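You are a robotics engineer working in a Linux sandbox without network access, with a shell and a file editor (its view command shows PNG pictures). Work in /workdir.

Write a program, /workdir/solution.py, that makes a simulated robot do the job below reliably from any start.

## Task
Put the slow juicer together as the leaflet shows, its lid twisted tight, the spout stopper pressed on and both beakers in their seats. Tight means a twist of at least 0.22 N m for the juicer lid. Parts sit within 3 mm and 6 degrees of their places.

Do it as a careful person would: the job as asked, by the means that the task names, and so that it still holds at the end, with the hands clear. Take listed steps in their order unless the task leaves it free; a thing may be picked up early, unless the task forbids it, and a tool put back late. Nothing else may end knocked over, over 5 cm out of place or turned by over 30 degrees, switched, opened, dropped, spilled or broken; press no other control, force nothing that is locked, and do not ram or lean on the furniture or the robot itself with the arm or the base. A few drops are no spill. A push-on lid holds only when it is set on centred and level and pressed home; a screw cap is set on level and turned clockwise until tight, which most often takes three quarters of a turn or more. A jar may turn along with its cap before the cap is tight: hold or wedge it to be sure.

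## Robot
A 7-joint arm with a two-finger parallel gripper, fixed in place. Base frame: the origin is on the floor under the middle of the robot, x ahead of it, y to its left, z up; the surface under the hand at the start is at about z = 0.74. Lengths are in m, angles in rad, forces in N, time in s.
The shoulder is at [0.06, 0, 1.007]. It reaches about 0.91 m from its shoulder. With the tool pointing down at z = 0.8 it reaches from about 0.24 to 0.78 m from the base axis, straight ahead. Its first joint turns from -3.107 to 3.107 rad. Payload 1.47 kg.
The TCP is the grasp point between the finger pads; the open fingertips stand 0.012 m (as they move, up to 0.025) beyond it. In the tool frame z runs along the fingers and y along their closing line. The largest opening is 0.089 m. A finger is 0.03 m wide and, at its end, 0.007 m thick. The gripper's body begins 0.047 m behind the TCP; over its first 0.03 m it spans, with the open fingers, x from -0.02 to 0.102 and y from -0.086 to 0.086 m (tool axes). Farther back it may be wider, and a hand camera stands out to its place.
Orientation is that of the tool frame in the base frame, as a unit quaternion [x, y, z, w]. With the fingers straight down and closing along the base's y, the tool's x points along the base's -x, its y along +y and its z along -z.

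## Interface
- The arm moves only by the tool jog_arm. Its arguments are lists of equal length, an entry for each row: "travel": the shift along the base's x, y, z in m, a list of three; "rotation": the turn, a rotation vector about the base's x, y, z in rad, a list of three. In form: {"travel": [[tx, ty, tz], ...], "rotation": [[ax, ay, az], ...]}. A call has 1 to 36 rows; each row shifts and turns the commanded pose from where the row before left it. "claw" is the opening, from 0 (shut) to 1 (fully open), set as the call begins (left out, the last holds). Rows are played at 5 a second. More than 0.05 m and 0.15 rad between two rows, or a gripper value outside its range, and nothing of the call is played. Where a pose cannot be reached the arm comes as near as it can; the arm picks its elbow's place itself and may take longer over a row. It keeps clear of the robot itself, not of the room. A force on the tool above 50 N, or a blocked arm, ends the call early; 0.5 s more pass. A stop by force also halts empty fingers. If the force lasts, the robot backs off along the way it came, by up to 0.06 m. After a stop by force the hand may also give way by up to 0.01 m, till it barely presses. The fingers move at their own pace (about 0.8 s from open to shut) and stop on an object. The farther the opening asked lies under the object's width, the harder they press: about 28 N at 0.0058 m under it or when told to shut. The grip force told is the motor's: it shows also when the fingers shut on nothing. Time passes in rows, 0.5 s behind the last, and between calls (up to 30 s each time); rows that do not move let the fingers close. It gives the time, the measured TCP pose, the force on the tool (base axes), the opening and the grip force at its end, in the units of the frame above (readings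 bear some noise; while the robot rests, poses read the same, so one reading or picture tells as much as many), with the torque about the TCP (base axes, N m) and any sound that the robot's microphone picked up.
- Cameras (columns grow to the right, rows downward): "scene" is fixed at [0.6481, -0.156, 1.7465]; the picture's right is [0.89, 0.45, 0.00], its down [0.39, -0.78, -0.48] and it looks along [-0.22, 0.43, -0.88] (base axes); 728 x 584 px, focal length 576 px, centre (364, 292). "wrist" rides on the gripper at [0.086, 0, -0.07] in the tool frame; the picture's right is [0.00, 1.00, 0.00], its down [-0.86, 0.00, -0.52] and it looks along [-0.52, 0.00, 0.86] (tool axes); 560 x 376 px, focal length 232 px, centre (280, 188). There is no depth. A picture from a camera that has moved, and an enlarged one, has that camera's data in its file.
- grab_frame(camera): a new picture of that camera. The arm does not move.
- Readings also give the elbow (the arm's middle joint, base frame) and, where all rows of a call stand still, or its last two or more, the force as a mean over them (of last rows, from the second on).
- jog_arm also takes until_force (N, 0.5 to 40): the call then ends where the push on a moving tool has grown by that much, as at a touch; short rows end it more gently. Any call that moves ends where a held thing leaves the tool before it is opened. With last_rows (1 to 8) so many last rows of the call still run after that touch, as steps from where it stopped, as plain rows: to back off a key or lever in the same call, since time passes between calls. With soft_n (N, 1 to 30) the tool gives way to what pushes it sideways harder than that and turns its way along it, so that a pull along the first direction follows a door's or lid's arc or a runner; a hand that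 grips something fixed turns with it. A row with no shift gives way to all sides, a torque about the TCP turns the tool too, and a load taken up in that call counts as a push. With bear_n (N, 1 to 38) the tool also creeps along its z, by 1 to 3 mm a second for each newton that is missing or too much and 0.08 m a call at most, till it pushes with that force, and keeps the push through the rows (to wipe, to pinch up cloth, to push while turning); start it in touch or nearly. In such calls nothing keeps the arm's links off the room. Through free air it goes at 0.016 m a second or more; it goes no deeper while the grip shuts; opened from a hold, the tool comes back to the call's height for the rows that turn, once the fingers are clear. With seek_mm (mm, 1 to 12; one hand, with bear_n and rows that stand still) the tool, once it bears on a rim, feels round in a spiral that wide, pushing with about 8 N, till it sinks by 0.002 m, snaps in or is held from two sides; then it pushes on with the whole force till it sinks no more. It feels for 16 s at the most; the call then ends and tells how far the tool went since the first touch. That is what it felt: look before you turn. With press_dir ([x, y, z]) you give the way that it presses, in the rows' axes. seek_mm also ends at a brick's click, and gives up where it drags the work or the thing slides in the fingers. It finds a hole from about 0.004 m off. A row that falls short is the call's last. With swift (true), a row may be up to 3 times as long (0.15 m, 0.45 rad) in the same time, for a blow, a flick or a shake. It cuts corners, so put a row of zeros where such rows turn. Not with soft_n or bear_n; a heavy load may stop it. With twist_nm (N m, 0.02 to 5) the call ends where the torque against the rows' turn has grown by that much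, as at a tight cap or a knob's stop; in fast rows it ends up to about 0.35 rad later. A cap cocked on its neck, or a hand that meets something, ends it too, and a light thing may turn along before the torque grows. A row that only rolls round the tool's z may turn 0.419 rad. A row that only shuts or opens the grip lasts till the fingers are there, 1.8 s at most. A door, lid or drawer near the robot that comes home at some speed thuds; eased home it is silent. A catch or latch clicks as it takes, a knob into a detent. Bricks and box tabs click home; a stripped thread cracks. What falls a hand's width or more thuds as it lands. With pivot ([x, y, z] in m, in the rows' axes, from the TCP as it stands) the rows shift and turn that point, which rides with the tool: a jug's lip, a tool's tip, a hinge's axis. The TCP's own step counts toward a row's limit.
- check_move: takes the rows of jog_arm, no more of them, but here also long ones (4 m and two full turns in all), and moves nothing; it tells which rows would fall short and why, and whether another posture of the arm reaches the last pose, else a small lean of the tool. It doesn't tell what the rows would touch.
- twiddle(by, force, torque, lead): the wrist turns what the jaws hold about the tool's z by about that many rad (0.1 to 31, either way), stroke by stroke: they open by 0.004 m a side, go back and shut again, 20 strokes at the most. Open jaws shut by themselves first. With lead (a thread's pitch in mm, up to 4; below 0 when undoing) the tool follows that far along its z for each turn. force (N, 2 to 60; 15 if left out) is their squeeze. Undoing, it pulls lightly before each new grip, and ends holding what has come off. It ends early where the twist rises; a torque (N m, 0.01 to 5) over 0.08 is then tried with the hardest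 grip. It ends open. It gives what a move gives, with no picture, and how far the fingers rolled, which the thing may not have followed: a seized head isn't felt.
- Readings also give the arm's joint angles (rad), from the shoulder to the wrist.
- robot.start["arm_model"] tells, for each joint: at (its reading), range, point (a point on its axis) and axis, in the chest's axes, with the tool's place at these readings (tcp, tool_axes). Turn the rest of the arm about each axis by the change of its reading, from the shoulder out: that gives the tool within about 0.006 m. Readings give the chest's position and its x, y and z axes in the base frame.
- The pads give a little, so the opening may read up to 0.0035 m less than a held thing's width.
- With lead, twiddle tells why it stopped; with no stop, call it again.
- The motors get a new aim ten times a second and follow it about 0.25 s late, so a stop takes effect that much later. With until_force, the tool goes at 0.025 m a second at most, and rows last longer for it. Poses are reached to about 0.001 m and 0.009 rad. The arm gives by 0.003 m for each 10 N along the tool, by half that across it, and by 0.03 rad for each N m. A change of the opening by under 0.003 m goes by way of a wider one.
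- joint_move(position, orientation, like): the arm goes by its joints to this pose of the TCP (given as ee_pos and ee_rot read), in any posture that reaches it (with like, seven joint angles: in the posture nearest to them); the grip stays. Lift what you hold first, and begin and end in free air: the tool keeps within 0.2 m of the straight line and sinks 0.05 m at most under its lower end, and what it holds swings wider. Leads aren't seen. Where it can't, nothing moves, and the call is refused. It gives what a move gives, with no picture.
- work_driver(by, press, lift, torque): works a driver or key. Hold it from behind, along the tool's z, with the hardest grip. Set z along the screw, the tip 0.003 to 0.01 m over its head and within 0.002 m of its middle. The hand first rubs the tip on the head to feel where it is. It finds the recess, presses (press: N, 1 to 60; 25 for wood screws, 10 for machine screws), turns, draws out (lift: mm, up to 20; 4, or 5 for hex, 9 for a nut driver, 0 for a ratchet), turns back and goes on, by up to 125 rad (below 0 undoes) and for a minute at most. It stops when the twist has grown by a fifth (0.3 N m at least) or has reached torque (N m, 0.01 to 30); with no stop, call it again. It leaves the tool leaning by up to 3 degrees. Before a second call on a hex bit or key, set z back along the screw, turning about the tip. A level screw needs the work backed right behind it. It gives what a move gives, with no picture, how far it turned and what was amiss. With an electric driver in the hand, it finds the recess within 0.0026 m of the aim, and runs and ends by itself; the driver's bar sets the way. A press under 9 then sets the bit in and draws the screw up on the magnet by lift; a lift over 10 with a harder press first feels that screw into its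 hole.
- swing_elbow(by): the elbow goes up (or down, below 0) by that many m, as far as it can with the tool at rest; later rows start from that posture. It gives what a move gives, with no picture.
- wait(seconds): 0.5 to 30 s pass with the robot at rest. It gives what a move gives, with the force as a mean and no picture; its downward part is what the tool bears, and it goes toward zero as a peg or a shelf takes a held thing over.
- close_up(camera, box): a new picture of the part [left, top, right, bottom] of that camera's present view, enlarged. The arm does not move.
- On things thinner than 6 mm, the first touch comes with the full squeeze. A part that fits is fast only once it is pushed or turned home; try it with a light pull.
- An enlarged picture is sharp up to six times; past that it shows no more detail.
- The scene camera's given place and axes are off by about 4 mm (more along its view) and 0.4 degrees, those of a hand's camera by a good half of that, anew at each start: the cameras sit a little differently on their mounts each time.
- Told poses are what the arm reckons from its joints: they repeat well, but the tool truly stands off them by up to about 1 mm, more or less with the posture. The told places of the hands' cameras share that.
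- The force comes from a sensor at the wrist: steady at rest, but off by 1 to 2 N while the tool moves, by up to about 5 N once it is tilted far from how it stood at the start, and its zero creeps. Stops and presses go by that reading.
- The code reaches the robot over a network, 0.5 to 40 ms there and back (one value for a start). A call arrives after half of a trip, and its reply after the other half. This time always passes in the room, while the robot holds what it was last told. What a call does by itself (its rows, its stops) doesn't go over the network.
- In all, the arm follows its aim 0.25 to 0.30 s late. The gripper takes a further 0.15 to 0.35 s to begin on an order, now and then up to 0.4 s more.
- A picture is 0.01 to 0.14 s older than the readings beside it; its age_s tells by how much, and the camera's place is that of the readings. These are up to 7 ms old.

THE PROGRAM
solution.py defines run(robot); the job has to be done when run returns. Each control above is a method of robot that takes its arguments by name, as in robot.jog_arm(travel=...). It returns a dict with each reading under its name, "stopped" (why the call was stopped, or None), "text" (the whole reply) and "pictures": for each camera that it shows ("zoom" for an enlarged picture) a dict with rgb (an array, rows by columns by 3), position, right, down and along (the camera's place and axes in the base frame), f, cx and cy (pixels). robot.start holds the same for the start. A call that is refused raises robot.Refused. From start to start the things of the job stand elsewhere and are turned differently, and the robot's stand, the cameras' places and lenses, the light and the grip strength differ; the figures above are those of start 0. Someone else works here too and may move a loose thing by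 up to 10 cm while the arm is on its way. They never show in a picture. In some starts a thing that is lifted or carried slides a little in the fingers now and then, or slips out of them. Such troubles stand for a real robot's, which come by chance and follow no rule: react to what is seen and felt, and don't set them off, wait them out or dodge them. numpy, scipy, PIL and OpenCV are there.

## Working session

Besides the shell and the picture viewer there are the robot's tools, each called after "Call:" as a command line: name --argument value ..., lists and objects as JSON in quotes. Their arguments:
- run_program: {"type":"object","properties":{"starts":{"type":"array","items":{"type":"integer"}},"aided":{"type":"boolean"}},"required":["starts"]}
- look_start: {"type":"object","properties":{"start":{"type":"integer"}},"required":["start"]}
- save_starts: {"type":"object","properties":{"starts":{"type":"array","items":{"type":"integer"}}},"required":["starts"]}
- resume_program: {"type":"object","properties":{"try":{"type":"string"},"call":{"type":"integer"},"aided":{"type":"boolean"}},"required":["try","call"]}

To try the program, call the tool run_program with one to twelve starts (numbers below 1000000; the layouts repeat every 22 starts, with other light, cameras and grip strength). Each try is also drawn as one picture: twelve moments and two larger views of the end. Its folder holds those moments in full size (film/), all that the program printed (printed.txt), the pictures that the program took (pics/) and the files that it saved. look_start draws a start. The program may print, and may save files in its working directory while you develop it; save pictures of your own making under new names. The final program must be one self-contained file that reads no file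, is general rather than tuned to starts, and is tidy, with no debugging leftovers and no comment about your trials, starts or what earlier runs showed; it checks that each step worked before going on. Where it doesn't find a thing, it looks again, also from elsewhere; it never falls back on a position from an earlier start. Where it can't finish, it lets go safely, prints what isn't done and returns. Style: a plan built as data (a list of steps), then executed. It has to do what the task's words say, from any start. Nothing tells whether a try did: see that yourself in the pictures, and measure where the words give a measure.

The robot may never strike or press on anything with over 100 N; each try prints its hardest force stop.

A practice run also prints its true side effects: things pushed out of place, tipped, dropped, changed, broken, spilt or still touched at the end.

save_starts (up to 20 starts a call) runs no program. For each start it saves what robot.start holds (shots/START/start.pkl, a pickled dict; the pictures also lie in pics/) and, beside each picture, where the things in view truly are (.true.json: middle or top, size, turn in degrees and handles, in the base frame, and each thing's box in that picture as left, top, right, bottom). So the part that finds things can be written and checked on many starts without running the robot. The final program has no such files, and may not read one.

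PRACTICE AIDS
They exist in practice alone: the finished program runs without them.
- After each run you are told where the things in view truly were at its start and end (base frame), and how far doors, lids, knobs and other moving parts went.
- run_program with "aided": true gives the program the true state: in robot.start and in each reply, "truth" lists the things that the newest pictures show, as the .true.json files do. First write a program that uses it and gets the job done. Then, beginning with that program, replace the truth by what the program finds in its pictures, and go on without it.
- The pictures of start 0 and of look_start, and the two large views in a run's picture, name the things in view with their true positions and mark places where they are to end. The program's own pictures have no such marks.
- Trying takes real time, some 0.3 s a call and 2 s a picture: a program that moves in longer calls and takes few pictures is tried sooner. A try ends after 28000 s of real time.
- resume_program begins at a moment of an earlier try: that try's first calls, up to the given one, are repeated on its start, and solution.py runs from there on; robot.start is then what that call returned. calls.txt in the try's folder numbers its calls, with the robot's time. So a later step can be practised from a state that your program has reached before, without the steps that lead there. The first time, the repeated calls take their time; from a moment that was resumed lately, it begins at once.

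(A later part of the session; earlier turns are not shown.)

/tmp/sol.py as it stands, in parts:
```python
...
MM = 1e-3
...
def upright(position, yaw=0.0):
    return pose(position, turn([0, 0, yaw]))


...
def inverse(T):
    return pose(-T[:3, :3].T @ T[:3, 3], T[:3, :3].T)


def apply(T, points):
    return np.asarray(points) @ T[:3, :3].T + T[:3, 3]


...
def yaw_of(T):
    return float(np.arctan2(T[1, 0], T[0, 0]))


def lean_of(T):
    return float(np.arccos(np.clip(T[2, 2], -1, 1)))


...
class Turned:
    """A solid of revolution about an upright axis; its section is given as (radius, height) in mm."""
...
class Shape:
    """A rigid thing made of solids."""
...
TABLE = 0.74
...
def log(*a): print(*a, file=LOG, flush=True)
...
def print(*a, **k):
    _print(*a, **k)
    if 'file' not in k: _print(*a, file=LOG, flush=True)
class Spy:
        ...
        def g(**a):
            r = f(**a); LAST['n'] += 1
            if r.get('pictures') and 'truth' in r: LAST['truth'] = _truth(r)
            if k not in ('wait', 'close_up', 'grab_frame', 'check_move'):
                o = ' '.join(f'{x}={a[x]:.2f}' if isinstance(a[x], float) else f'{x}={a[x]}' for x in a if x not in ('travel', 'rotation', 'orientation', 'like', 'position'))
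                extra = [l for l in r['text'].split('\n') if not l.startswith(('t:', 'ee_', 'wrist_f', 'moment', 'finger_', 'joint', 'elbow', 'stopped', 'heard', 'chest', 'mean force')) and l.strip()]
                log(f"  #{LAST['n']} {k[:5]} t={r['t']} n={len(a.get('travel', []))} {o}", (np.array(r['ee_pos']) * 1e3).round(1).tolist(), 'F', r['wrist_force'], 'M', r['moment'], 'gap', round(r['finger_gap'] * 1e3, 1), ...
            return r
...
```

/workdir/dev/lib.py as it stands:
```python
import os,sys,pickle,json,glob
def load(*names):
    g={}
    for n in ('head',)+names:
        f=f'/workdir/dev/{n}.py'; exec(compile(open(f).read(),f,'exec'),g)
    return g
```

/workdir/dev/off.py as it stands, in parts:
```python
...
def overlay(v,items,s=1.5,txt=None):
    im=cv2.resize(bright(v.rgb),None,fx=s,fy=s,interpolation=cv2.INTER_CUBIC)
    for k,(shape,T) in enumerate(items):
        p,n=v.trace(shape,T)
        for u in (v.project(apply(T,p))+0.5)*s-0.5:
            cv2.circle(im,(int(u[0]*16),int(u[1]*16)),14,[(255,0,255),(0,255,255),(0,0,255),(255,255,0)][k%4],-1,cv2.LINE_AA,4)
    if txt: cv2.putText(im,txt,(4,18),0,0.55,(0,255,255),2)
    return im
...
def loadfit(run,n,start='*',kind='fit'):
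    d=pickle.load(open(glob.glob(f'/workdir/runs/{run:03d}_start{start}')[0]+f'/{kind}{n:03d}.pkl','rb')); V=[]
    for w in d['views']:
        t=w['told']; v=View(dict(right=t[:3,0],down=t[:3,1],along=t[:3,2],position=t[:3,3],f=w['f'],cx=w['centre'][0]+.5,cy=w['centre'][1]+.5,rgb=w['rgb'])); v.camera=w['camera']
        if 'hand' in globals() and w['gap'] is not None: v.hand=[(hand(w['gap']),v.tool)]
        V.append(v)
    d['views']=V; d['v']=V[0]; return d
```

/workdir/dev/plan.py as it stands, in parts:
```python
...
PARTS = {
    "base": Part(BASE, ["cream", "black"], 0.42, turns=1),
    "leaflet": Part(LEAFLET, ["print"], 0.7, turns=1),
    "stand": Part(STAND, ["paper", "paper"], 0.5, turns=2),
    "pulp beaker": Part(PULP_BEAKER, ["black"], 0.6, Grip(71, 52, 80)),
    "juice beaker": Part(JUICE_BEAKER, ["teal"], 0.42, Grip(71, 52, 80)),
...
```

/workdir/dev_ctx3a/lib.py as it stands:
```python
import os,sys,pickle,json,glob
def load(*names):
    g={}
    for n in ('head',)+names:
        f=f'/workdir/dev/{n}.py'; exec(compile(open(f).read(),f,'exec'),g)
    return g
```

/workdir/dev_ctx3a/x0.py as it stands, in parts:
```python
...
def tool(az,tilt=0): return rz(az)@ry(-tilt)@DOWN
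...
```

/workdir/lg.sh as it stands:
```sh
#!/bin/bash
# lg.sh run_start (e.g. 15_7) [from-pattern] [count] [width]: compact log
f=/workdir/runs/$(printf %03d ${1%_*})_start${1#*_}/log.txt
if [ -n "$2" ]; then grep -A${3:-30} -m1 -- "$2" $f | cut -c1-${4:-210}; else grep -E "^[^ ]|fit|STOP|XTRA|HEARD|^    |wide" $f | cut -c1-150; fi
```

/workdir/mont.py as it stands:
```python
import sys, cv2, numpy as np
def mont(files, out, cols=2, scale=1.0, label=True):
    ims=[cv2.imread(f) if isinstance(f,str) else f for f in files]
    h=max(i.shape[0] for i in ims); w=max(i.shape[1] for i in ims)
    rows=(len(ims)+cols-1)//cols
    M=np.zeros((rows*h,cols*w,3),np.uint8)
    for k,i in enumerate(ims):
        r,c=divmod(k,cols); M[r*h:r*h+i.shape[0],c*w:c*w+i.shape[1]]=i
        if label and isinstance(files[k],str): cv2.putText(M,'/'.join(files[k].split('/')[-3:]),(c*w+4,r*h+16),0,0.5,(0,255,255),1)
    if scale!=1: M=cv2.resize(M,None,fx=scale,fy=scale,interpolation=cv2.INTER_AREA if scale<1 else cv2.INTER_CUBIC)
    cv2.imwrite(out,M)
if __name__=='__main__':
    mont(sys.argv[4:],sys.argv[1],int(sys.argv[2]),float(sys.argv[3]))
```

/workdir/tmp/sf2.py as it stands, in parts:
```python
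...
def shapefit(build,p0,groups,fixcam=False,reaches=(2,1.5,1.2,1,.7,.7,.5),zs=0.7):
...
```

```bash
cd /workdir; ./lg.sh 16_3 "== 3" 42 200 | cut -c1-165; echo ...; grep -B12 -A22 "fingers met" runs/016_start3/log.txt | cut -c1-165; echo ...;  grep -B8 -A4 "row 1: the held" runs/016_start3/log.txt | cut -c1-165 | head -14
```

```text
== 3 set in pulp beaker call 42 61.0 108
  #43 jog_a t=65.6 n=15 claw=0.96 [750.0, -8.2, 891.4] F [-0.2, 0.2, 0.1] M [-0.03, -0.05, 0.0] gap 84.8 0.0 q37 0.187 0.058   
  fit38 pulp beaker 0.84 d [0.5 1.6 -0.1] [0.0 0.0 0.0] at [753.6 -6.4 -0.1] 0.2s err [-0.3 1.6 -0.1] tilt 0/0.0
  #46 jog_a t=68.2 n=4  [751.0, -6.5, 856.2] F [0.2, 0.3, 1.0] M [-0.04, 0.05, -0.01] gap 84.8 0.0 q37 0.178 0.066   
  fit39 pulp beaker 0.88 d [-0.0 -0.5 -0.0] [0.0 0.0 0.0] at [753.6 -6.9 -0.2] 0.2s err [-0.3 1.1 -0.2] tilt 0/0.0
  #49 jog_a t=70.2 n=1  [751.3, -7.5, 847.0] F [-0.4, 0.5, 0.2] M [-0.08, -0.06, -0.01] gap 84.8 0.0 q37 0.176 0.066   
  #50 jog_a t=72.5 n=9 until_force=5 [750.3, -7.5, 811.9] F [0.4, 0.6, -0.1] M [-0.07, 0.06, 0.0] gap 84.8 0.0 q37 0.197 0.086   
  #51 jog_a t=74.4 n=1 claw=0.00 [750.8, -6.8, 812.5] F [0.0, -0.1, -0.1] M [-0.01, -0.03, -0.01] gap 71.3 28.2 q37 0.195 0.089   
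  #52 jog_a t=75.7 n=4  [751.2, -6.8, 857.0] F [-0.3, 0.1, -0.8] M [-0.01, -0.05, 0.0] gap 71.3 28.1 q37 0.202 0.079   
  #53 jog_a t=79.2 n=24  [703.7, 217.3, 988.1] F [2.0, -0.4, 0.2] M [0.18, 0.32, 0.05] gap 0.0 20.3 q37 0.361 -0.319 HEARD thud STOP row 13: the held thing left the 
set in pulp beaker: stopped in row 13: the held thing left the tool
  #54 jog_a t=81.0 n=1 claw=0.96 [703.6, 215.8, 988.1] F [0.0, 0.0, 0.2] M [0.01, 0.0, 0.0] gap 84.5 0.1 q37 0.36 -0.316   
  #55 jog_a t=84.0 n=12  [609.3, 184.9, 1159.7] F [-0.3, 0.0, 0.0] M [0.0, -0.04, 0.0] gap 84.5 0.1 q37 0.344 -0.009   
  wide057
  fit40 pulp beaker 0.48 d [-0.8 -0.3 0.5] [0.0 0.0 0.0] at [621.2 148.7 0.5] 0.1s err [-112.7 61.7 0.5] tilt 0/0.0
  fit41 pulp beaker 0.75 d [3.0 -7.1 -2.5] [0.0 0.0 0.0] at [732.8 88.0 -2.5] 0.2s err [-1.1 1.0 -2.5] tilt 0/0.0
  #60 jog_a t=90.0 n=16 claw=0.96 [732.5, 87.4, 890.2] F [-0.3, 0.1, 0.3] M [-0.01, -0.05, 0.0] gap 84.5 0.2 q37 0.208 0.206   
  fit42 pulp beaker 0.79 d [1.1 -0.0 -0.2] [0.0 0.0 0.0] at [733.9 88.0 -0.2] 0.2s err [0.0 1.0 -0.2] tilt 0/0.0
  #63 jog_a t=92.6 n=4  [733.6, 87.7, 853.6] F [-0.3, 0.1, 0.0] M [-0.02, -0.05, 0.0] gap 84.5 0.2 q37 0.25 0.229   
  fit43 pulp beaker 0.85 d [-0.2 -0.2 0.1] [0.0 0.0 0.0] at [733.7 87.8 -0.1] 0.1s err [-0.2 0.8 -0.1] tilt 0/0.0
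  #66 jog_a t=94.5 n=1  [733.5, 88.1, 845.5] F [0.2, 0.3, 0.1] M [-0.05, 0.01, 0.01] gap 84.8 0.0 q37 0.251 0.223   
  #67 jog_a t=96.8 n=9 until_force=5 [733.7, 87.6, 810.3] F [-0.2, 0.1, 0.2] M [0.0, -0.03, -0.01] gap 84.5 0.1 q37 0.241 0.227   
  #68 jog_a t=98.5 n=1 claw=0.00 [733.8, 87.5, 810.3] F [-0.1, 0.1, -0.1] M [0.01, -0.03, 0.0] gap 71.3 27.4 q37 0.241 0.227   
  #69 jog_a t=99.8 n=4  [733.5, 88.0, 854.7] F [0.3, 0.4, -1.2] M [-0.05, 0.04, 0.0] gap 71.3 27.8 q37 0.244 0.218   
  #70 jog_a t=105.1 n=22  [413.8, 553.7, 986.4] F [-0.2, 0.3, -0.8] M [-0.02, -0.04, -0.01] gap 71.3 27.9 q37 0.649 -0.733   
  fit44 pulp beaker 0.81 d [-0.2 0.0 -0.1] [0.0 -0.1 0.0] at [414.4 553.2 175.9] 0.2s err [-0.6 0.4 -0.1] tilt 0/0.1
  fit45 base 0.71 d [-0.3 -0.6 0.1] [0.0 0.0 -0.1] at [474.4 466.6 0.0] 0.7s err [-1.6 0.6 0.0] tilt 0/0.0 yaw -55.0/-54.8
  #73 jog_a t=114.6 n=7 until_force=8 [413.0, 554.1, 831.5] F [-0.2, -0.1, -0.5] M [0.03, -0.02, 0.01] gap 71.3 27.0 q37 0.6 -0.674   
  fit46 pulp beaker 0.80 d [-0.1 0.1 0.1] [0.0 0.3 0.0] at [413.8 554.1 21.6] 0.4s err [-0.1 0.1 0.6] tilt 0/0.3
  fit47 base 0.72 d [0.9 0.3 -0.3] [-0.0 0.0 0.1] at [475.1 466.1 -0.2] 0.7s err [-0.8 0.1 -0.2] tilt 0/0.0 yaw -55.0/-54.6
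  #76 jog_a t=117.2 n=1  [413.2, 552.5, 830.9] F [-0.4, 0.2, -0.9] M [0.0, -0.05, 0.01] gap 71.3 26.5 q37 0.6 -0.674   
  #77 jog_a t=118.1 n=2  [413.4, 553.2, 831.8] F [0.5, 0.2, -0.3] M [-0.03, 0.04, 0.02] gap 71.3 26.3 q37 0.599 -0.677   
  #78 jog_a t=119.9 n=7 until_force=4 [413.5, 553.6, 823.9] F [-0.2, 0.1, 0.1] M [-0.05, -0.03, 0.02] gap 71.3 26.1 q37 0.593 -0.674  STOP row 6: the force on the to
    lowered 0.7
  #79 jog_a t=121.0 n=1 claw=0.96 [413.5, 553.6, 823.8] F [-0.2, 0.4, -0.4] M [-0.05, -0.04, 0.02] gap 84.8 0.0 q37 0.593 -0.674   
  #80 jog_a t=122.6 n=5  [412.9, 553.2, 866.3] F [-0.1, 0.4, -0.3] M [-0.05, -0.03, 0.0] gap 84.8 0.1 q37 0.611 -0.691   
  fit48 pulp beaker 0.86 d [0.7 -0.7 -0.1] [0.0 -0.4 -0.0] at [414.1 553.7 12.7] 0.3s err [-0.9 0.5 -0.3] tilt 0/0.4
    seated [ 0.7  -0.7  -0.06] lean 0.4 share 0.86
== 4 set in juice beaker call 82 123.6 191
  #83 jog_a t=126.6 n=9 claw=0.96 [203.3, 648.5, 889.8] F [-0.5, 0.6, 0.0] M [-0.08, -0.07, 0.0] gap 84.8 0.1 q37 0.517 0.234   
  fit49 juice beaker 0.72 d [2.1 -1.6 -0.0] [0.0 0.0 0.0] at [204.9 647.1 -0.0] 0.2s err [0.0 0.1 -0.0] tilt 0/0.0
  #86 jog_a t=129.2 n=4  [204.9, 646.8, 853.2] F [0.2, 0.2, -0.3] M [-0.03, 0.02, 0.01] gap 84.8 0.1 q37 0.508 0.237   
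  fit50 juice beaker 0.73 d [0.1 -0.1 0.1] [0.0 0.0 0.0] at [205.1 647.0 0.0] 0.1s err [0.2 -0.0 0.0] tilt 0/0.0
...
    lowered 0.26
  #125 jog_a t=201.6 n=1 claw=0.82 [536.5, 380.1, 859.0] F [-0.1, 0.2, 0.3] M [-0.02, -0.02, 0.0] gap 72.9 0.0 q37 0.361 -0.85   
  #126 jog_a t=202.7 n=3  [536.2, 380.0, 882.9] F [-0.5, 0.3, 0.1] M [-0.04, -0.07, 0.01] gap 72.9 0.1 q37 0.37 -0.857   
  fit62 sieve 0.79 d [0.4 -0.6 0.0] [0.1 0.1 -0.0] at [537.1 380.2 75.1] 0.3s err [0.2 0.3 0.6] tilt 0/0.2
    seated [ 0.38 -0.65  0.04] lean 0.2 share 0.79
== 6 set in bowl call 128 203.7 308
  #129 jog_a t=210.7 n=19 claw=0.22 [273.1, 717.4, 892.0] F [-0.4, 0.4, 0.3] M [-0.04, -0.06, -0.01] gap 20.1 0.0 q37 0.478 -0.452   
  fit63 bowl 0.49 d [3.0 -0.9 -0.3] [0.0 0.0 -0.0] at [324.1 738.9 -0.3] 0.7s err [-0.2 -0.2 0.2] tilt 0/0.0 yaw -32.0/-31.6
  #132 jog_a t=214.1 n=5  [277.0, 720.4, 836.9] F [-0.4, 0.6, 0.2] M [-0.08, -0.07, 0.0] gap 20.1 0.0 q37 0.461 -0.457   
  fit64 bowl 0.52 d [0.3 -0.0 -0.1] [0.0 0.0 -0.0] at [324.3 738.7 -0.4] 0.6s err [0.1 -0.4 0.1] tilt 0/0.0 yaw -32.0/-31.6
  #135 jog_a t=216.4 n=1  [276.5, 720.4, 829.7] F [-1.1, -0.2, 0.5] M [0.02, -0.15, -0.04] gap 20.1 0.0 q37 0.459 -0.456   
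  #136 jog_a t=218.0 n=9 until_force=5 [276.8, 720.4, 818.7] F [-0.7, -0.3, 1.0] M [-0.08, -0.07, -0.01] gap 20.1 0.6 q37 0.456 -0.456  STOP row 5: the force on the 
set in bowl: the fingers met something on their way round the bowl
  #137 jog_a t=219.4 n=4  [276.9, 720.2, 838.2] F [-0.5, 0.7, 0.3] M [-0.11, -0.09, -0.01] gap 20.1 0.0 q37 0.461 -0.457   
  #138 jog_a t=223.2 n=7 claw=0.22 [276.6, 720.3, 892.8] F [-0.6, 0.7, 0.4] M [-0.1, -0.1, -0.01] gap 20.1 0.0 q37 0.469 -0.463   
  fit65 bowl 0.15 d [-10.8 10.7 -0.0] [0.0 0.0 -5.5] at [320.8 753.4 -0.4] 0.7s err [19.4 -6.8 0.1] tilt 0/0.0 yaw -32.0/-37.1
  #141 jog_a t=229.0 n=16  [255.9, 545.1, 1159.4] F [-0.5, 0.1, 0.3] M [-0.03, -0.06, -0.05] gap 20.1 0.1 q37 0.503 -0.035   
  wide143
  fit66 bowl 0.53 d [-7.6 0.5 -1.5] [0.0 0.0 3.6] at [300.3 759.9 -1.5] 0.5s err [-1.0 -0.2 -1.0] tilt 0/0.0 yaw -32.0/-31.7
  #145 jog_a t=237.4 n=16 claw=0.22 [249.0, 727.3, 892.8] F [-0.5, 0.3, 0.8] M [-0.05, -0.08, -0.02] gap 20.1 0.0 q37 0.478 -0.405   
  fit67 bowl 0.51 d [1.0 0.2 -0.4] [0.0 0.0 0.1] at [301.2 759.6 -0.4] 0.7s err [-0.0 -0.5 0.1] tilt 0/0.0 yaw -32.0/-31.6
  #148 jog_a t=240.9 n=5  [253.4, 741.5, 837.1] F [-0.5, 0.1, 0.6] M [-0.01, -0.07, -0.01] gap 20.1 0.2 q37 0.456 -0.431   
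  fit68 bowl 0.52 d [0.4 0.1 -0.1] [0.0 0.0 -0.1] at [301.6 759.4 -0.4] 0.6s err [0.4 -0.6 0.1] tilt 0/0.0 yaw -32.0/-31.7
  #151 jog_a t=243.3 n=1  [254.7, 741.2, 828.7] F [-0.3, -0.2, 0.3] M [0.02, -0.04, 0.0] gap 20.1 0.1 q37 0.454 -0.433   
  #152 jog_a t=245.6 n=9 until_force=5 [254.0, 741.0, 794.2] F [-0.6, 0.0, 0.0] M [0.02, -0.1, -0.01] gap 20.1 0.1 q37 0.442 -0.422   
  #153 jog_a t=246.8 n=1 claw=0.00 [254.1, 740.9, 794.4] F [-0.8, 0.6, 0.3] M [-0.08, -0.04, -0.03] gap 6.3 27.3 q37 0.443 -0.422   
  #154 jog_a t=248.1 n=4  [253.7, 740.4, 838.3] F [-0.7, 0.2, -1.6] M [-0.07, -0.01, -0.02] gap 6.3 28.1 q37 0.452 -0.422   
  #155 jog_a t=252.2 n=17  [424.4, 468.1, 971.5] F [-0.5, 0.2, -1.1] M [-0.04, 0.01, -0.01] gap 6.3 27.7 q37 0.456 -0.538   
  fit69 bowl 0.49 d [-0.5 -0.2 -0.6] [0.1 0.3 3.9] at [474.9 463.6 176.6] 0.8s err [-0.1 -0.3 0.1] tilt 1/0.3 yaw -58.0/-58.3
  fit70 base 0.78 d [0.3 -0.3 -0.2] [-0.0 -0.0 0.2] at [475.0 466.3 -0.1] 1.0s err [-0.9 0.3 -0.1] tilt 0/0.0 yaw -55.0/-54.5
  #158 jog_a t=260.1 n=7 until_force=8 [424.4, 468.5, 950.0] F [-0.3, -0.1, -1.5] M [0.0, 0.04, 0.0] gap 6.3 27.7 q37 0.461 -0.607   
  fit71 bowl 0.50 d [-0.1 -0.1 0.2] [-0.2 0.1 -0.0] at [475.0 466.6 156.2] 0.8s err [0.1 -0.1 -0.3] tilt 1/0.3 yaw -55.0/-54.7
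  fit72 base 0.83 d [0.2 -0.4 -0.1] [-0.1 0.1 0.0] at [474.8 466.0 -0.2] 0.8s err [-1.0 -0.1 -0.2] tilt 0/0.2 yaw -55.0/-54.5
  #161 jog_a t=263.5 n=1  [425.4, 467.9, 950.9] F [-0.6, 0.5, -1.7] M [-0.08, 0.0, -0.02] gap 6.3 27.7 q37 0.461 -0.611   
  #162 jog_a t=264.4 n=2  [425.1, 468.2, 950.1] F [-0.6, 0.1, -1.3] M [-0.03, 0.0, 0.0] gap 6.3 28.0 q37 0.461 -0.611   
...
  #392 jog_a t=653.6 n=4 claw=0.35 [474.6, 465.1, 1011.9] F [-0.6, 0.5, 0.3] M [-0.06, -0.09, -0.01] gap 31.7 0.0 q37 0.382 0.066   
  fit138 auger 0.70 d [-0.4 -0.0 -0.0] [0.0 0.0 0.0] at [476.0 467.3 136.9] 0.2s err [0.4 1.6 2.9] tilt 0/0.6
  #395 jog_a t=656.2 n=4  [474.3, 465.1, 1001.2] F [-0.5, 0.2, -0.2] M [0.01, -0.06, 0.0] gap 31.7 0.1 q37 0.382 0.066   
  fit139 auger 0.75 d [0.0 0.1 0.0] [0.0 -0.0 0.0] at [476.0 467.4 136.9] 0.2s err [0.4 1.7 2.9] tilt 0/0.6
  #398 jog_a t=658.2 n=1  [474.5, 465.4, 993.3] F [-0.1, -0.1, 0.1] M [0.03, -0.02, 0.0] gap 31.7 0.0 q37 0.382 0.063   
  #399 jog_a t=659.7 n=5 until_force=5 [473.8, 465.3, 973.5] F [-0.5, -0.2, -0.2] M [0.06, -0.08, -0.01] gap 31.7 0.0 q37 0.379 0.068   
  #400 jog_a t=661.1 n=1 claw=0.00 [473.8, 465.3, 973.4] F [-0.4, -0.3, -0.4] M [0.09, -0.08, 0.01] gap 17.2 28.4 q37 0.379 0.068   
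  #401 jog_a t=663.0 n=7  [473.8, 465.3, 1045.9] F [-0.4, 0.4, -0.4] M [-0.03, -0.06, -0.01] gap 0.0 22.7 q37 0.386 0.056   
  #402 jog_a t=664.0 n=4  [474.1, 465.2, 1045.9] F [-0.3, 0.1, -0.1] M [0.01, -0.04, -0.01] gap 0.0 22.6 q37 0.386 0.056  STOP row 1: the held thing left the tool; t
set in auger: stopped in row 1: the held thing left the tool
  #403 jog_a t=665.3 n=1 claw=0.35 [474.1, 465.2, 1045.9] F [-0.3, 0.1, 0.1] M [0.01, -0.04, -0.01] gap 30.7 0.0 q37 0.386 0.056   
  #404 jog_a t=667.9 n=9  [408.9, 393.3, 1160.0] F [-0.8, 0.0, 0.2] M [0.01, -0.08, -0.04] gap 30.7 0.0 q37 0.349 -0.094   
  wide406
  #407 jog_a t=670.2 n=3  [425.5, 340.1, 1160.5] F [0.1, 0.4, 0.0] M [-0.05, 0.02, -0.01] gap 30.7 0.1 q37 0.283 -0.112   
```

```bash
cd /workdir; cat > tmp/ih.py <<'E'
import os,time,re; os.environ['MODS']='geom vision parts plan arm bench hunt ways job'
exec(open('/workdir/dev/off.py').read())
def holds(runs):
    out=[]
    for dname in sorted(sum([glob.glob(f'runs/{r:03d}_start*') for r in runs],[])):
        run=int(dname[5:8]); st=int(dname.split('start')[1]); ref=None
        for l in open(dname+'/log.txt'):
            if 'claw=0.00' in l: ref=None
            if l.startswith('  fit'):
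                n=int(l.split()[0][3:]); d=pickle.load(open(f'{dname}/fit{n:03d}.pkl','rb'))
                if d['frame'] is None or d['name'] not in d['truth']: continue
                d=loadfit(run,n,st); v=d['v']
                if ref is None: ref=inverse(v.tool)@d['T']; d['first']=True
                d['T0']=v.tool@ref; d['id']=f'{run}_{st}_{n}'; out.append(d)
    return out
def err(d,T): return (apply(T,PARTS[d['name']].shape.middle)-d['truth'][d['name']]['centre'])*1e3
if __name__=='__main__':
    for d in holds([12,13,14,16]):
        e=err(d,d['T0']); t=d['truth'][d['name']]['tilt']
        if d.get('first') or abs(e).max()>2: print(d['id'],d['name'],'prior err',(d['frame'][:3,:3].T@e).round(1),'tilt',t,round(np.degrees(lean_of(d['T0'])),1),'tool tilt',round(np.degrees(np.pi-lean_of(d['v'].tool))),'old err',err(d,d['T2']).round(1))
E
python tmp/ih.py 2>&1 | cut -c1-150
```

```text
Traceback (most recent call last):
  File "/workdir/tmp/ih.py", line 18, in <module>
    for d in holds([12,13,14,16]):
             ~~~~~^^^^^^^^^^^^^^^
  File "/workdir/tmp/ih.py", line 7, in holds
    for l in open(dname+'/log.txt'):
             ~~~~^^^^^^^^^^^^^^^^^^
FileNotFoundError: [Errno 2] No such file or directory: 'runs/014_start4/log.txt'
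```

```bash
cd /workdir; ls runs | tr '\n' ' '; sed -i "s/for l in open(dname+'\/log.txt'):/for l in (open(dname+'\/log.txt') if os.path.exists(dname+'\/log.txt') else []):/" tmp/ih.py; python tmp/ih.py 2>&1 | cut -c1-150
```

```text
002_start0 003_start1 004_start1 005_start5 006_start11 007_start4 008_start4 009_start4 010_start4 011_start4 012_start4 013_start4 014_start4 015_start17 015_start19 015_start2 015_start7 016_start10 016_start19 016_start3 016_start7 12_4_7 pulp beaker prior err [-1.  -0.3  7.4] tilt 0 0.1 tool tilt 0 old err [ 0.2 -1.   0.1]
12_4_9 pulp beaker prior err [-0.8 -0.1  6.8] tilt 0 0.4 tool tilt 0 old err [ 0.2 -0.3  0.9]
12_4_14 juice beaker prior err [0.2 1.3 0.2] tilt 0 0.1 tool tilt 0 old err [-0.3 -1.1  0.3]
12_4_21 sieve prior err [-0.1  1.2 -0.2] tilt 0 0.3 tool tilt 0 old err [-0.4 -1.   0.2]
12_4_28 bowl prior err [-1.4  1.4  0.3] tilt 0 0.2 tool tilt 0 old err [ 0.2 -1.4 -0.2]
12_4_30 bowl prior err [-1.7  1.3  0.5] tilt 1 0.3 tool tilt 0 old err [-0.  -1.4 -0.3]
12_4_35 stopper prior err [0.5 0.4 0.8] tilt 0 0.1 tool tilt 0 old err [-0.6  0.  -0.9]
12_4_42 gate prior err [-0.8 -0.5 -0.4] tilt 0 0.1 tool tilt 8 old err [ 0.8 -1.5 -0.1]
12_4_57 ring prior err [-0.1  0.8  0.8] tilt 1 0.1 tool tilt 0 old err [-0.3 -1.4 -0.9]
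12_4_64 cage prior err [-1.8 -0.1 -0.5] tilt 4 0.4 tool tilt 16 old err [-0.8 -0.6 -0. ]
12_4_73 basket prior err [-0.4  1.2 -0.6] tilt 0 0.1 tool tilt 0 old err [ 0.4 -1.1  0.9]
12_4_80 auger prior err [ 1.1  0.4 -0.3] tilt 0 0.3 tool tilt 0 old err [1.  0.9 0.2]
12_4_87 lid prior err [-0.9  0.8 -3.1] tilt 0 0.3 tool tilt 0 old err [-0.3 -1.6  2.3]
13_4_3 lid prior err [-1.1  0.6 -1.8] tilt 0 0.2 tool tilt 0 old err [-0.4 -1.2  0.1]
13_4_5 lid prior err [-0.5  0.8 -2.2] tilt 0 0.2 tool tilt 0 old err [ 0.2 -1.   0.5]
16_10_38 pulp beaker prior err [-1.1  0.   0. ] tilt 1 0.2 tool tilt 16 old err [-0.9  0.9  0.3]
16_10_45 juice beaker prior err [-1.1 -0.6  0.3] tilt 0 0.3 tool tilt 8 old err [-1.1  0.6 -0.3]
16_10_52 sieve prior err [-0.5  0.   0.6] tilt 0 0.1 tool tilt 0 old err [-0.9  0.1 -0.1]
16_19_54 pulp beaker prior err [-0.7  0.1 -0. ] tilt 0 0.2 tool tilt 8 old err [-1.1  0.1 -0. ]
16_19_61 juice beaker prior err [-0.9 -0.6 -0.3] tilt 0 0.1 tool tilt 0 old err [-1.   1.2  0.2]
16_19_68 sieve prior err [-1.1 -0.8  0.3] tilt 0 0.2 tool tilt 0 old err [-1.   0.9 -0.5]
16_19_75 bowl prior err [ 2.7 -0.1  1.8] tilt 0 0.0 tool tilt 16 old err [-1.6 -0.6 -1.1]
16_19_77 bowl prior err [ 3.  -0.9  1.8] tilt 0 0.5 tool tilt 16 old err [-1.7  0.5 -1. ]
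16_19_79 bowl prior err [ 3.4 -0.5  1.1] tilt 1 0.3 tool tilt 16 old err [-1.   0.4 -0.2]
16_19_83 stopper prior err [-1.4  0.2  1.6] tilt 1 0.1 tool tilt 0 old err [-1.9  1.6 -1.9]
16_19_90 gate prior err [ 0.8 -0.5 -0.1] tilt 0 0.2 tool tilt 8 old err [-0.6  0.   0.2]
16_19_97 gate prior err [ 1.9 -0.3 -2. ] tilt 0 0.3 tool tilt 8 old err [-1.3  0.9  1.5]
16_19_99 gate prior err [ 1.3 -0.6 -2.1] tilt 1 0.9 tool tilt 9 old err [-1.3  0.4  1.7]
16_19_104 ring prior err [ 1.  -0.5  0.7] tilt 1 0.3 tool tilt 0 old err [-0.2 -1.1 -2.2]
16_3_44 pulp beaker prior err [ 0.9 -0.5  0.2] tilt 0 0.1 tool tilt 0 old err [-0.6  0.4 -0.1]
16_3_51 juice beaker prior err [-0.1 -0.3  0.4] tilt 0 0.1 tool tilt 0 old err [ 0.1  0.1 -0.1]
16_3_58 sieve prior err [0.8 0.1 0.3] tilt 0 0.3 tool tilt 0 old err [0.1 0.6 0.1]
16_3_69 bowl prior err [3.6 0.1 0.5] tilt 1 0.1 tool tilt 16 old err [-0.1 -0.3  0.1]
16_3_71 bowl prior err [3.8 0.3 0.8] tilt 1 0.3 tool tilt 16 old err [ 0.1 -0.1 -0.3]
16_3_73 bowl prior err [3.9 0.6 0.8] tilt 0 0.3 tool tilt 16 old err [ 0.4 -0.1 -0.4]
16_3_77 stopper prior err [1.2 0.4 0.2] tilt 1 0.0 tool tilt 0 old err [-0.4  1.2  0.5]
16_3_84 gate prior err [-0.2  0.2  0.1] tilt 0 0.1 tool tilt 8 old err [ 0.5 -0.3  0.4]
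16_3_91 ring prior err [ 1.1 -0.6 -0.2] tilt 1 0.1 tool tilt 0 old err [-0.9 -0.3 -0.9]
16_3_99 cage prior err [0.6 0.  0.4] tilt 0 0.0 tool tilt 8 old err [-0.3 -0.2 -0.1]
16_3_106 basket prior err [ 0.2 -0.4 -0.3] tilt 0 0.2 tool tilt 0 old err [-0.   0.3  0.6]
16_3_113 auger prior err [ 0.6  0.5 -0.3] tilt 0 0.3 tool tilt 8 old err [1.9 1.9 0.5]
16_3_122 auger prior err [ 1.7 -0.5 -1.7] tilt 1 0.1 tool tilt 8 old err [2.6 3.7 5.2]
16_3_124 auger prior err [ 1.2 -1.1 -2.1] tilt 2 1.6 tool tilt 6 old err [0.5 2.4 8.4]
16_3_126 auger prior err [ 1.9 -0.7 -2.2] tilt 4 5.9 tool tilt 14 old err [1.  1.9 8.9]
16_3_127 auger prior err [ 2.7 -0.2 -3.1] tilt 3 5.9 tool tilt 14 old err [2.1 2.1 9.8]
16_3_128 auger prior err [ 2.8 -0.3 -3.1] tilt 3 6.0 tool tilt 14 old err [2.  2.1 9.8]
16_3_129 auger prior err [ 2.1 -0.5 -3. ] tilt 4 5.6 tool tilt 14 old err [2.1 0.6 9.3]
16_3_132 auger prior err [ 0.2 -0.3 -6.7] tilt 0 0.0 tool tilt 8 old err [ 1.7  2.6 -0.5]
16_3_134 auger prior err [ 0.8 -0.2 -6.3] tilt 8 7.5 tool tilt 1 old err [ 1.1  1.8 -0.5]
16_3_136 auger prior err [ 0.9  0.2 -6.3] tilt 6 5.6 tool tilt 3 old err [2.1 2.3 0.2]
16_7_38 pulp beaker prior err [0.4 0.  0.2] tilt 0 0.2 tool tilt 8 old err [-0.5  0.2  0. ]
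16_7_45 juice beaker prior err [-0.3 -0.8  0.2] tilt 0 0.3 tool tilt 8 old err [-0.6 -0.7 -0.3]
16_7_52 sieve prior err [ 0.4  0.4 -0.7] tilt 0 0.3 tool tilt 0 old err [ 0.  -0.3  0.6]
16_7_59 bowl prior err [ 4.3  1.4 -0.7] tilt 4 0.1 tool tilt 24 old err [-0.6 -1.3 -0.3]
16_7_61 bowl prior err [3.8 1.2 0.5] tilt 0 3.5 tool tilt 21 old err [-0.9 -1.  -1. ]
16_7_63 bowl prior err [3.5 1.1 0.1] tilt 1 3.4 tool tilt 21 old err [-1.2 -1.1 -0.3]
16_7_67 stopper prior err [0.4 0.9 0.2] tilt 0 0.1 tool tilt 0 old err [-1.7  0.6 -1.6]
16_7_74 gate prior err [-0.5 -1.  -0.5] tilt 0 0.4 tool tilt 8 old err [-0.2 -1.3  0.4]
16_7_81 ring prior err [0.1 0.2 0.1] tilt 0 0.1 tool tilt 0 old err [-0.9 -1.8 -1.4]
16_7_89 cage prior err [-0.  -0.4  0.7] tilt 0 0.1 tool tilt 8 old err [-1.  -0.4 -0.4]
16_7_96 basket prior err [-0.7 -0.  -0.4] tilt 0 0.1 tool tilt 8 old err [-0.7 -0.2  0.3]
16_7_103 auger prior err [-0.4 -0.2 -0.2] tilt 0 0.2 tool tilt 8 old err [0.2 0.4 0.8]
16_7_111 lid prior err [-0.9 -0.1  0.1] tilt 0 0.3 tool tilt 8 old err [-0.7 -0.4 -0.2]
16_7_119 hopper prior err [-0.5 -0.4 -1.2] tilt 1 0.1 tool tilt 41 old err [-0.5 -1.3  0.7]
16_7_126 pusher prior err [-0.9  1.  -6.2] tilt 1 0.3 tool tilt 16 old err [ 0.6 -0.6  5.6]
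16_7_128 pusher prior err [-0.5  0.6 -6. ] tilt 1 0.8 tool tilt 15 old err [ 0.  -0.6  3.8]
16_7_130 pusher prior err [ 0.1  0.4 -5.9] tilt 2 3.0 tool tilt 19 old err [-0.4 -0.8  3.5]
16_7_131 pusher prior err [ 0.7  0.2 -5.7] tilt 0 3.2 tool tilt 19 old err [-0.7 -1.   2.8]
16_7_132 pusher prior err [ 1.   0.1 -5.7] tilt 0 3.0 tool tilt 19 old err [-0.2 -0.5  5.9]
16_7_133 pusher prior err [ 0.1  0.6 -5.5] tilt 5 7.9 tool tilt 24 old err [ 0.2 -1.1  0.5]
16_7_136 pusher prior err [-0.9 -0.6 -0.1] tilt 0 0.1 tool tilt 16 old err [-0.9 -0.1  0. ]
```

```bash
cd /workdir; cat > tmp/a1.py <<'E'
exec(open('/workdir/tmp/ih.py').read().split("if __name__")[0])
ims=[]
for r,s,n in ((16,3,112),(16,3,115),(16,3,137),(16,7,105),(16,7,128),(16,19,109)):
    d=loadfit(r,n,s); v=d['v']; sh=PARTS[d['name']].shape; e=d['truth'][d['name']]
    T=d['T2'].copy(); 
    if e['tilt']<2: T=upright(np.array(e['centre'])-sh.middle)
    ims.append(overlay(v,[(sh,T)],s=1.1,txt=f"{s}_{n} {d['name']}"))
mont(ims,'tmp/a.png',3)
E
python tmp/a1.py; sed -n 20,60p tmp/sf2.py
```

```text
                for i,a in enumerate(alt):
                    q=a.edges(eye,step)[0]; d,ix=cKDTree(q).query(pts); Jv[:,i]=np.where(d<0.06*MM,res(q[ix])-r,0)/.02
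                for i in range(6):
                    e=np.zeros(6); e[i]=1e-5
                    Jv[:,N+12*j+i]=(res(pts,nudged(T,e,T))-r)/1e-2
                    Jv[:,N+12*j+6+i]=(res(pts,T,v.camera@pose(e[:3],turn(e[3:])))-r)/1e-2
                J.append(Jv);R.append(r);W.append(sure/(1+(r/(.35*reach))**2)**2)
        J,R,W=map(np.concatenate,(J,R,W)); H=J.T@(J*W[:,None]); d=-np.linalg.solve(H+np.diag(1/sig**2),J.T@(W*R)+acc/sig**2); acc+=d
        for i,n in enumerate(names): p[n]+=d[i]
        for j,g in enumerate(groups):
            e=d[N+12*j:N+12*j+12]*1e-3; g['T']=nudged(g['T'],e[:6],g['T']); g['C']=g['C']@pose(e[6:9],turn(e[9:]))
    print(' '.join(f'{n}={p[n]:.1f}({H[i,i]:.0f})' for i,n in enumerate(names)),'med',np.median(np.abs(R)).round(2))
    for g in groups: print('  T',g['T'][:3,3]*1e3,np.degrees(yaw_of(g['T'])).round(2),'C',g['C'][:3,3]*1e3,rotvec(g['C'][:3,:3])*1e3)
    return p
def fitview(run,n,name):
    d=loadfit(run,n); v=d['v']; v.blinds=[(PARTS[k].shape,T) for k,T in d['poses'].items() if k!=name]; return v
```

View /workdir/tmp/a.png

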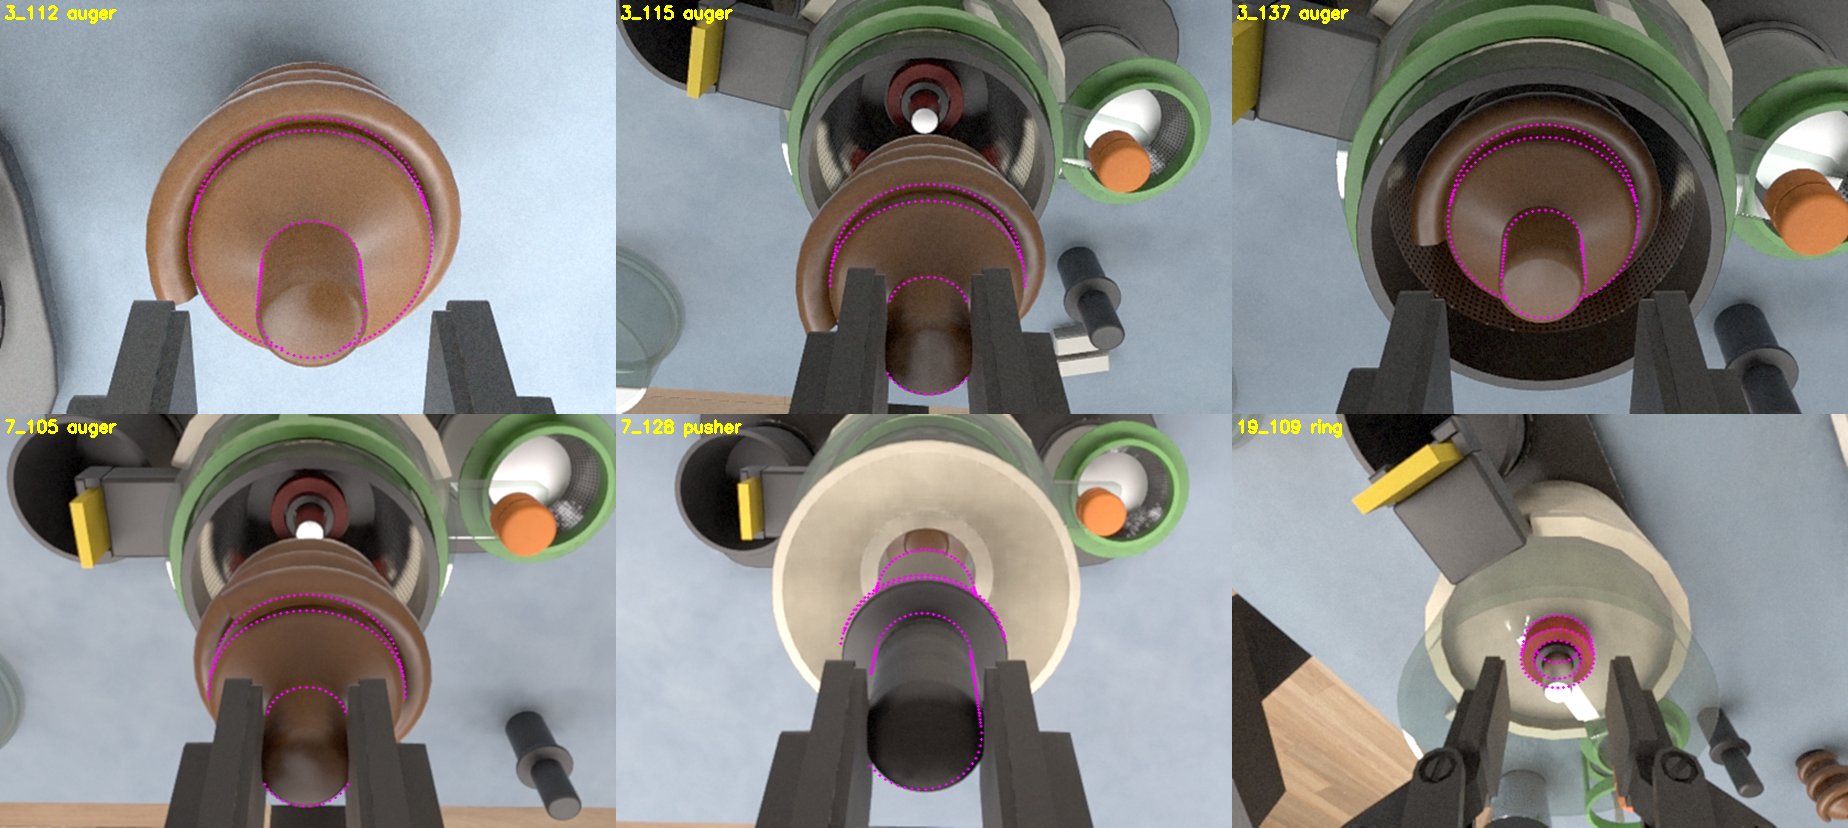

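```bash
cd /workdir; cat > tmp/a2.py <<'E'
exec(open('/workdir/tmp/sf2.py').read())
def groups(name,runs=(16,)):
    G=[]
    for dname in sorted(sum([glob.glob(f'runs/{r:03d}_start*') for r in runs],[])):
        run=int(dname[5:8]); st=int(dname.split('start')[1]); g=None
        for l in open(dname+'/log.txt'):
            if l.startswith('  fit') and l.split(' ',3)[3].startswith(name+' 0'):
                n=int(l.split()[0][3:]); d=loadfit(run,n,st); v=d['v']; T=d['T2']
                if d['frame'] is not None or abs(T[2,3]-TABLE)>.008 or name not in d['truth'] or np.linalg.norm(T[:2,3]-d['truth'][name]['centre'][:2])>.008: continue
                v.blinds=[(PARTS[k].shape,P) for k,P in d['poses'].items() if k!=name]
                if g is None or np.linalg.norm((g['T']-T)[:2,3])>.008: g=dict(views=[],C=inverse(v.told)@v.camera); G.append(g)
                g['views'].append(v); g['T']=upright(np.r_[T[:2,3],TABLE+PARTS[name].rest*MM],yaw_of(T))
    print(name,[len(g['views']) for g in G]); return G
if __name__=='__main__':
    G=groups('auger')
    b=lambda p: Shape(Turned([(0,55),(p['r'],55),(p['r'],p['z']),(p['k'],p['z2']),(p['k'],p['z3']),(p['k']-1.3,p['z3']+1.3),(0,p['z3']+1.3)]),Turned([(0,0),(20,0),(25,8),(29,49),(p['r']+.5,55.1),(0,55.1)],drawn=False))
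    p=shapefit(b,dict(r=22.2,z=58,k=8.6,z2=66.5,z3=82.7),G,fixcam=True,zs=.05)
    mont([overlay(v,[(b(p),g['T'])],s=1.1) for g in G[:2] for v in g['views'][:3]],'tmp/a.png',3)
E
python tmp/a2.py
```

```text
auger [1, 1, 3, 2, 3]
r=22.4(401) z=58.5(23) k=8.7(254) z2=66.2(6) z3=83.3(8) med 0.24
  T [521.99 254.61 740.  ] 0.0 C [ 2.22  0.46 -1.84] [-3.74 -3.05 -0.58]
  T [836.8  225.64 740.  ] -0.0 C [-0.59  1.98 -2.84] [2.63 0.2  0.13]
  T [620.72 300.97 740.  ] -0.0 C [-0.72  3.58 -4.31] [ 0.5  -0.65 -0.39]
  T [581.64 133.48 740.  ] 15.0 C [-0.72  3.58 -4.31] [ 0.5  -0.65 -0.39]
  T [488.52 177.1  740.  ] 0.0 C [ 0.83 -0.99 -6.62] [-1.77  0.6   0.36]
```

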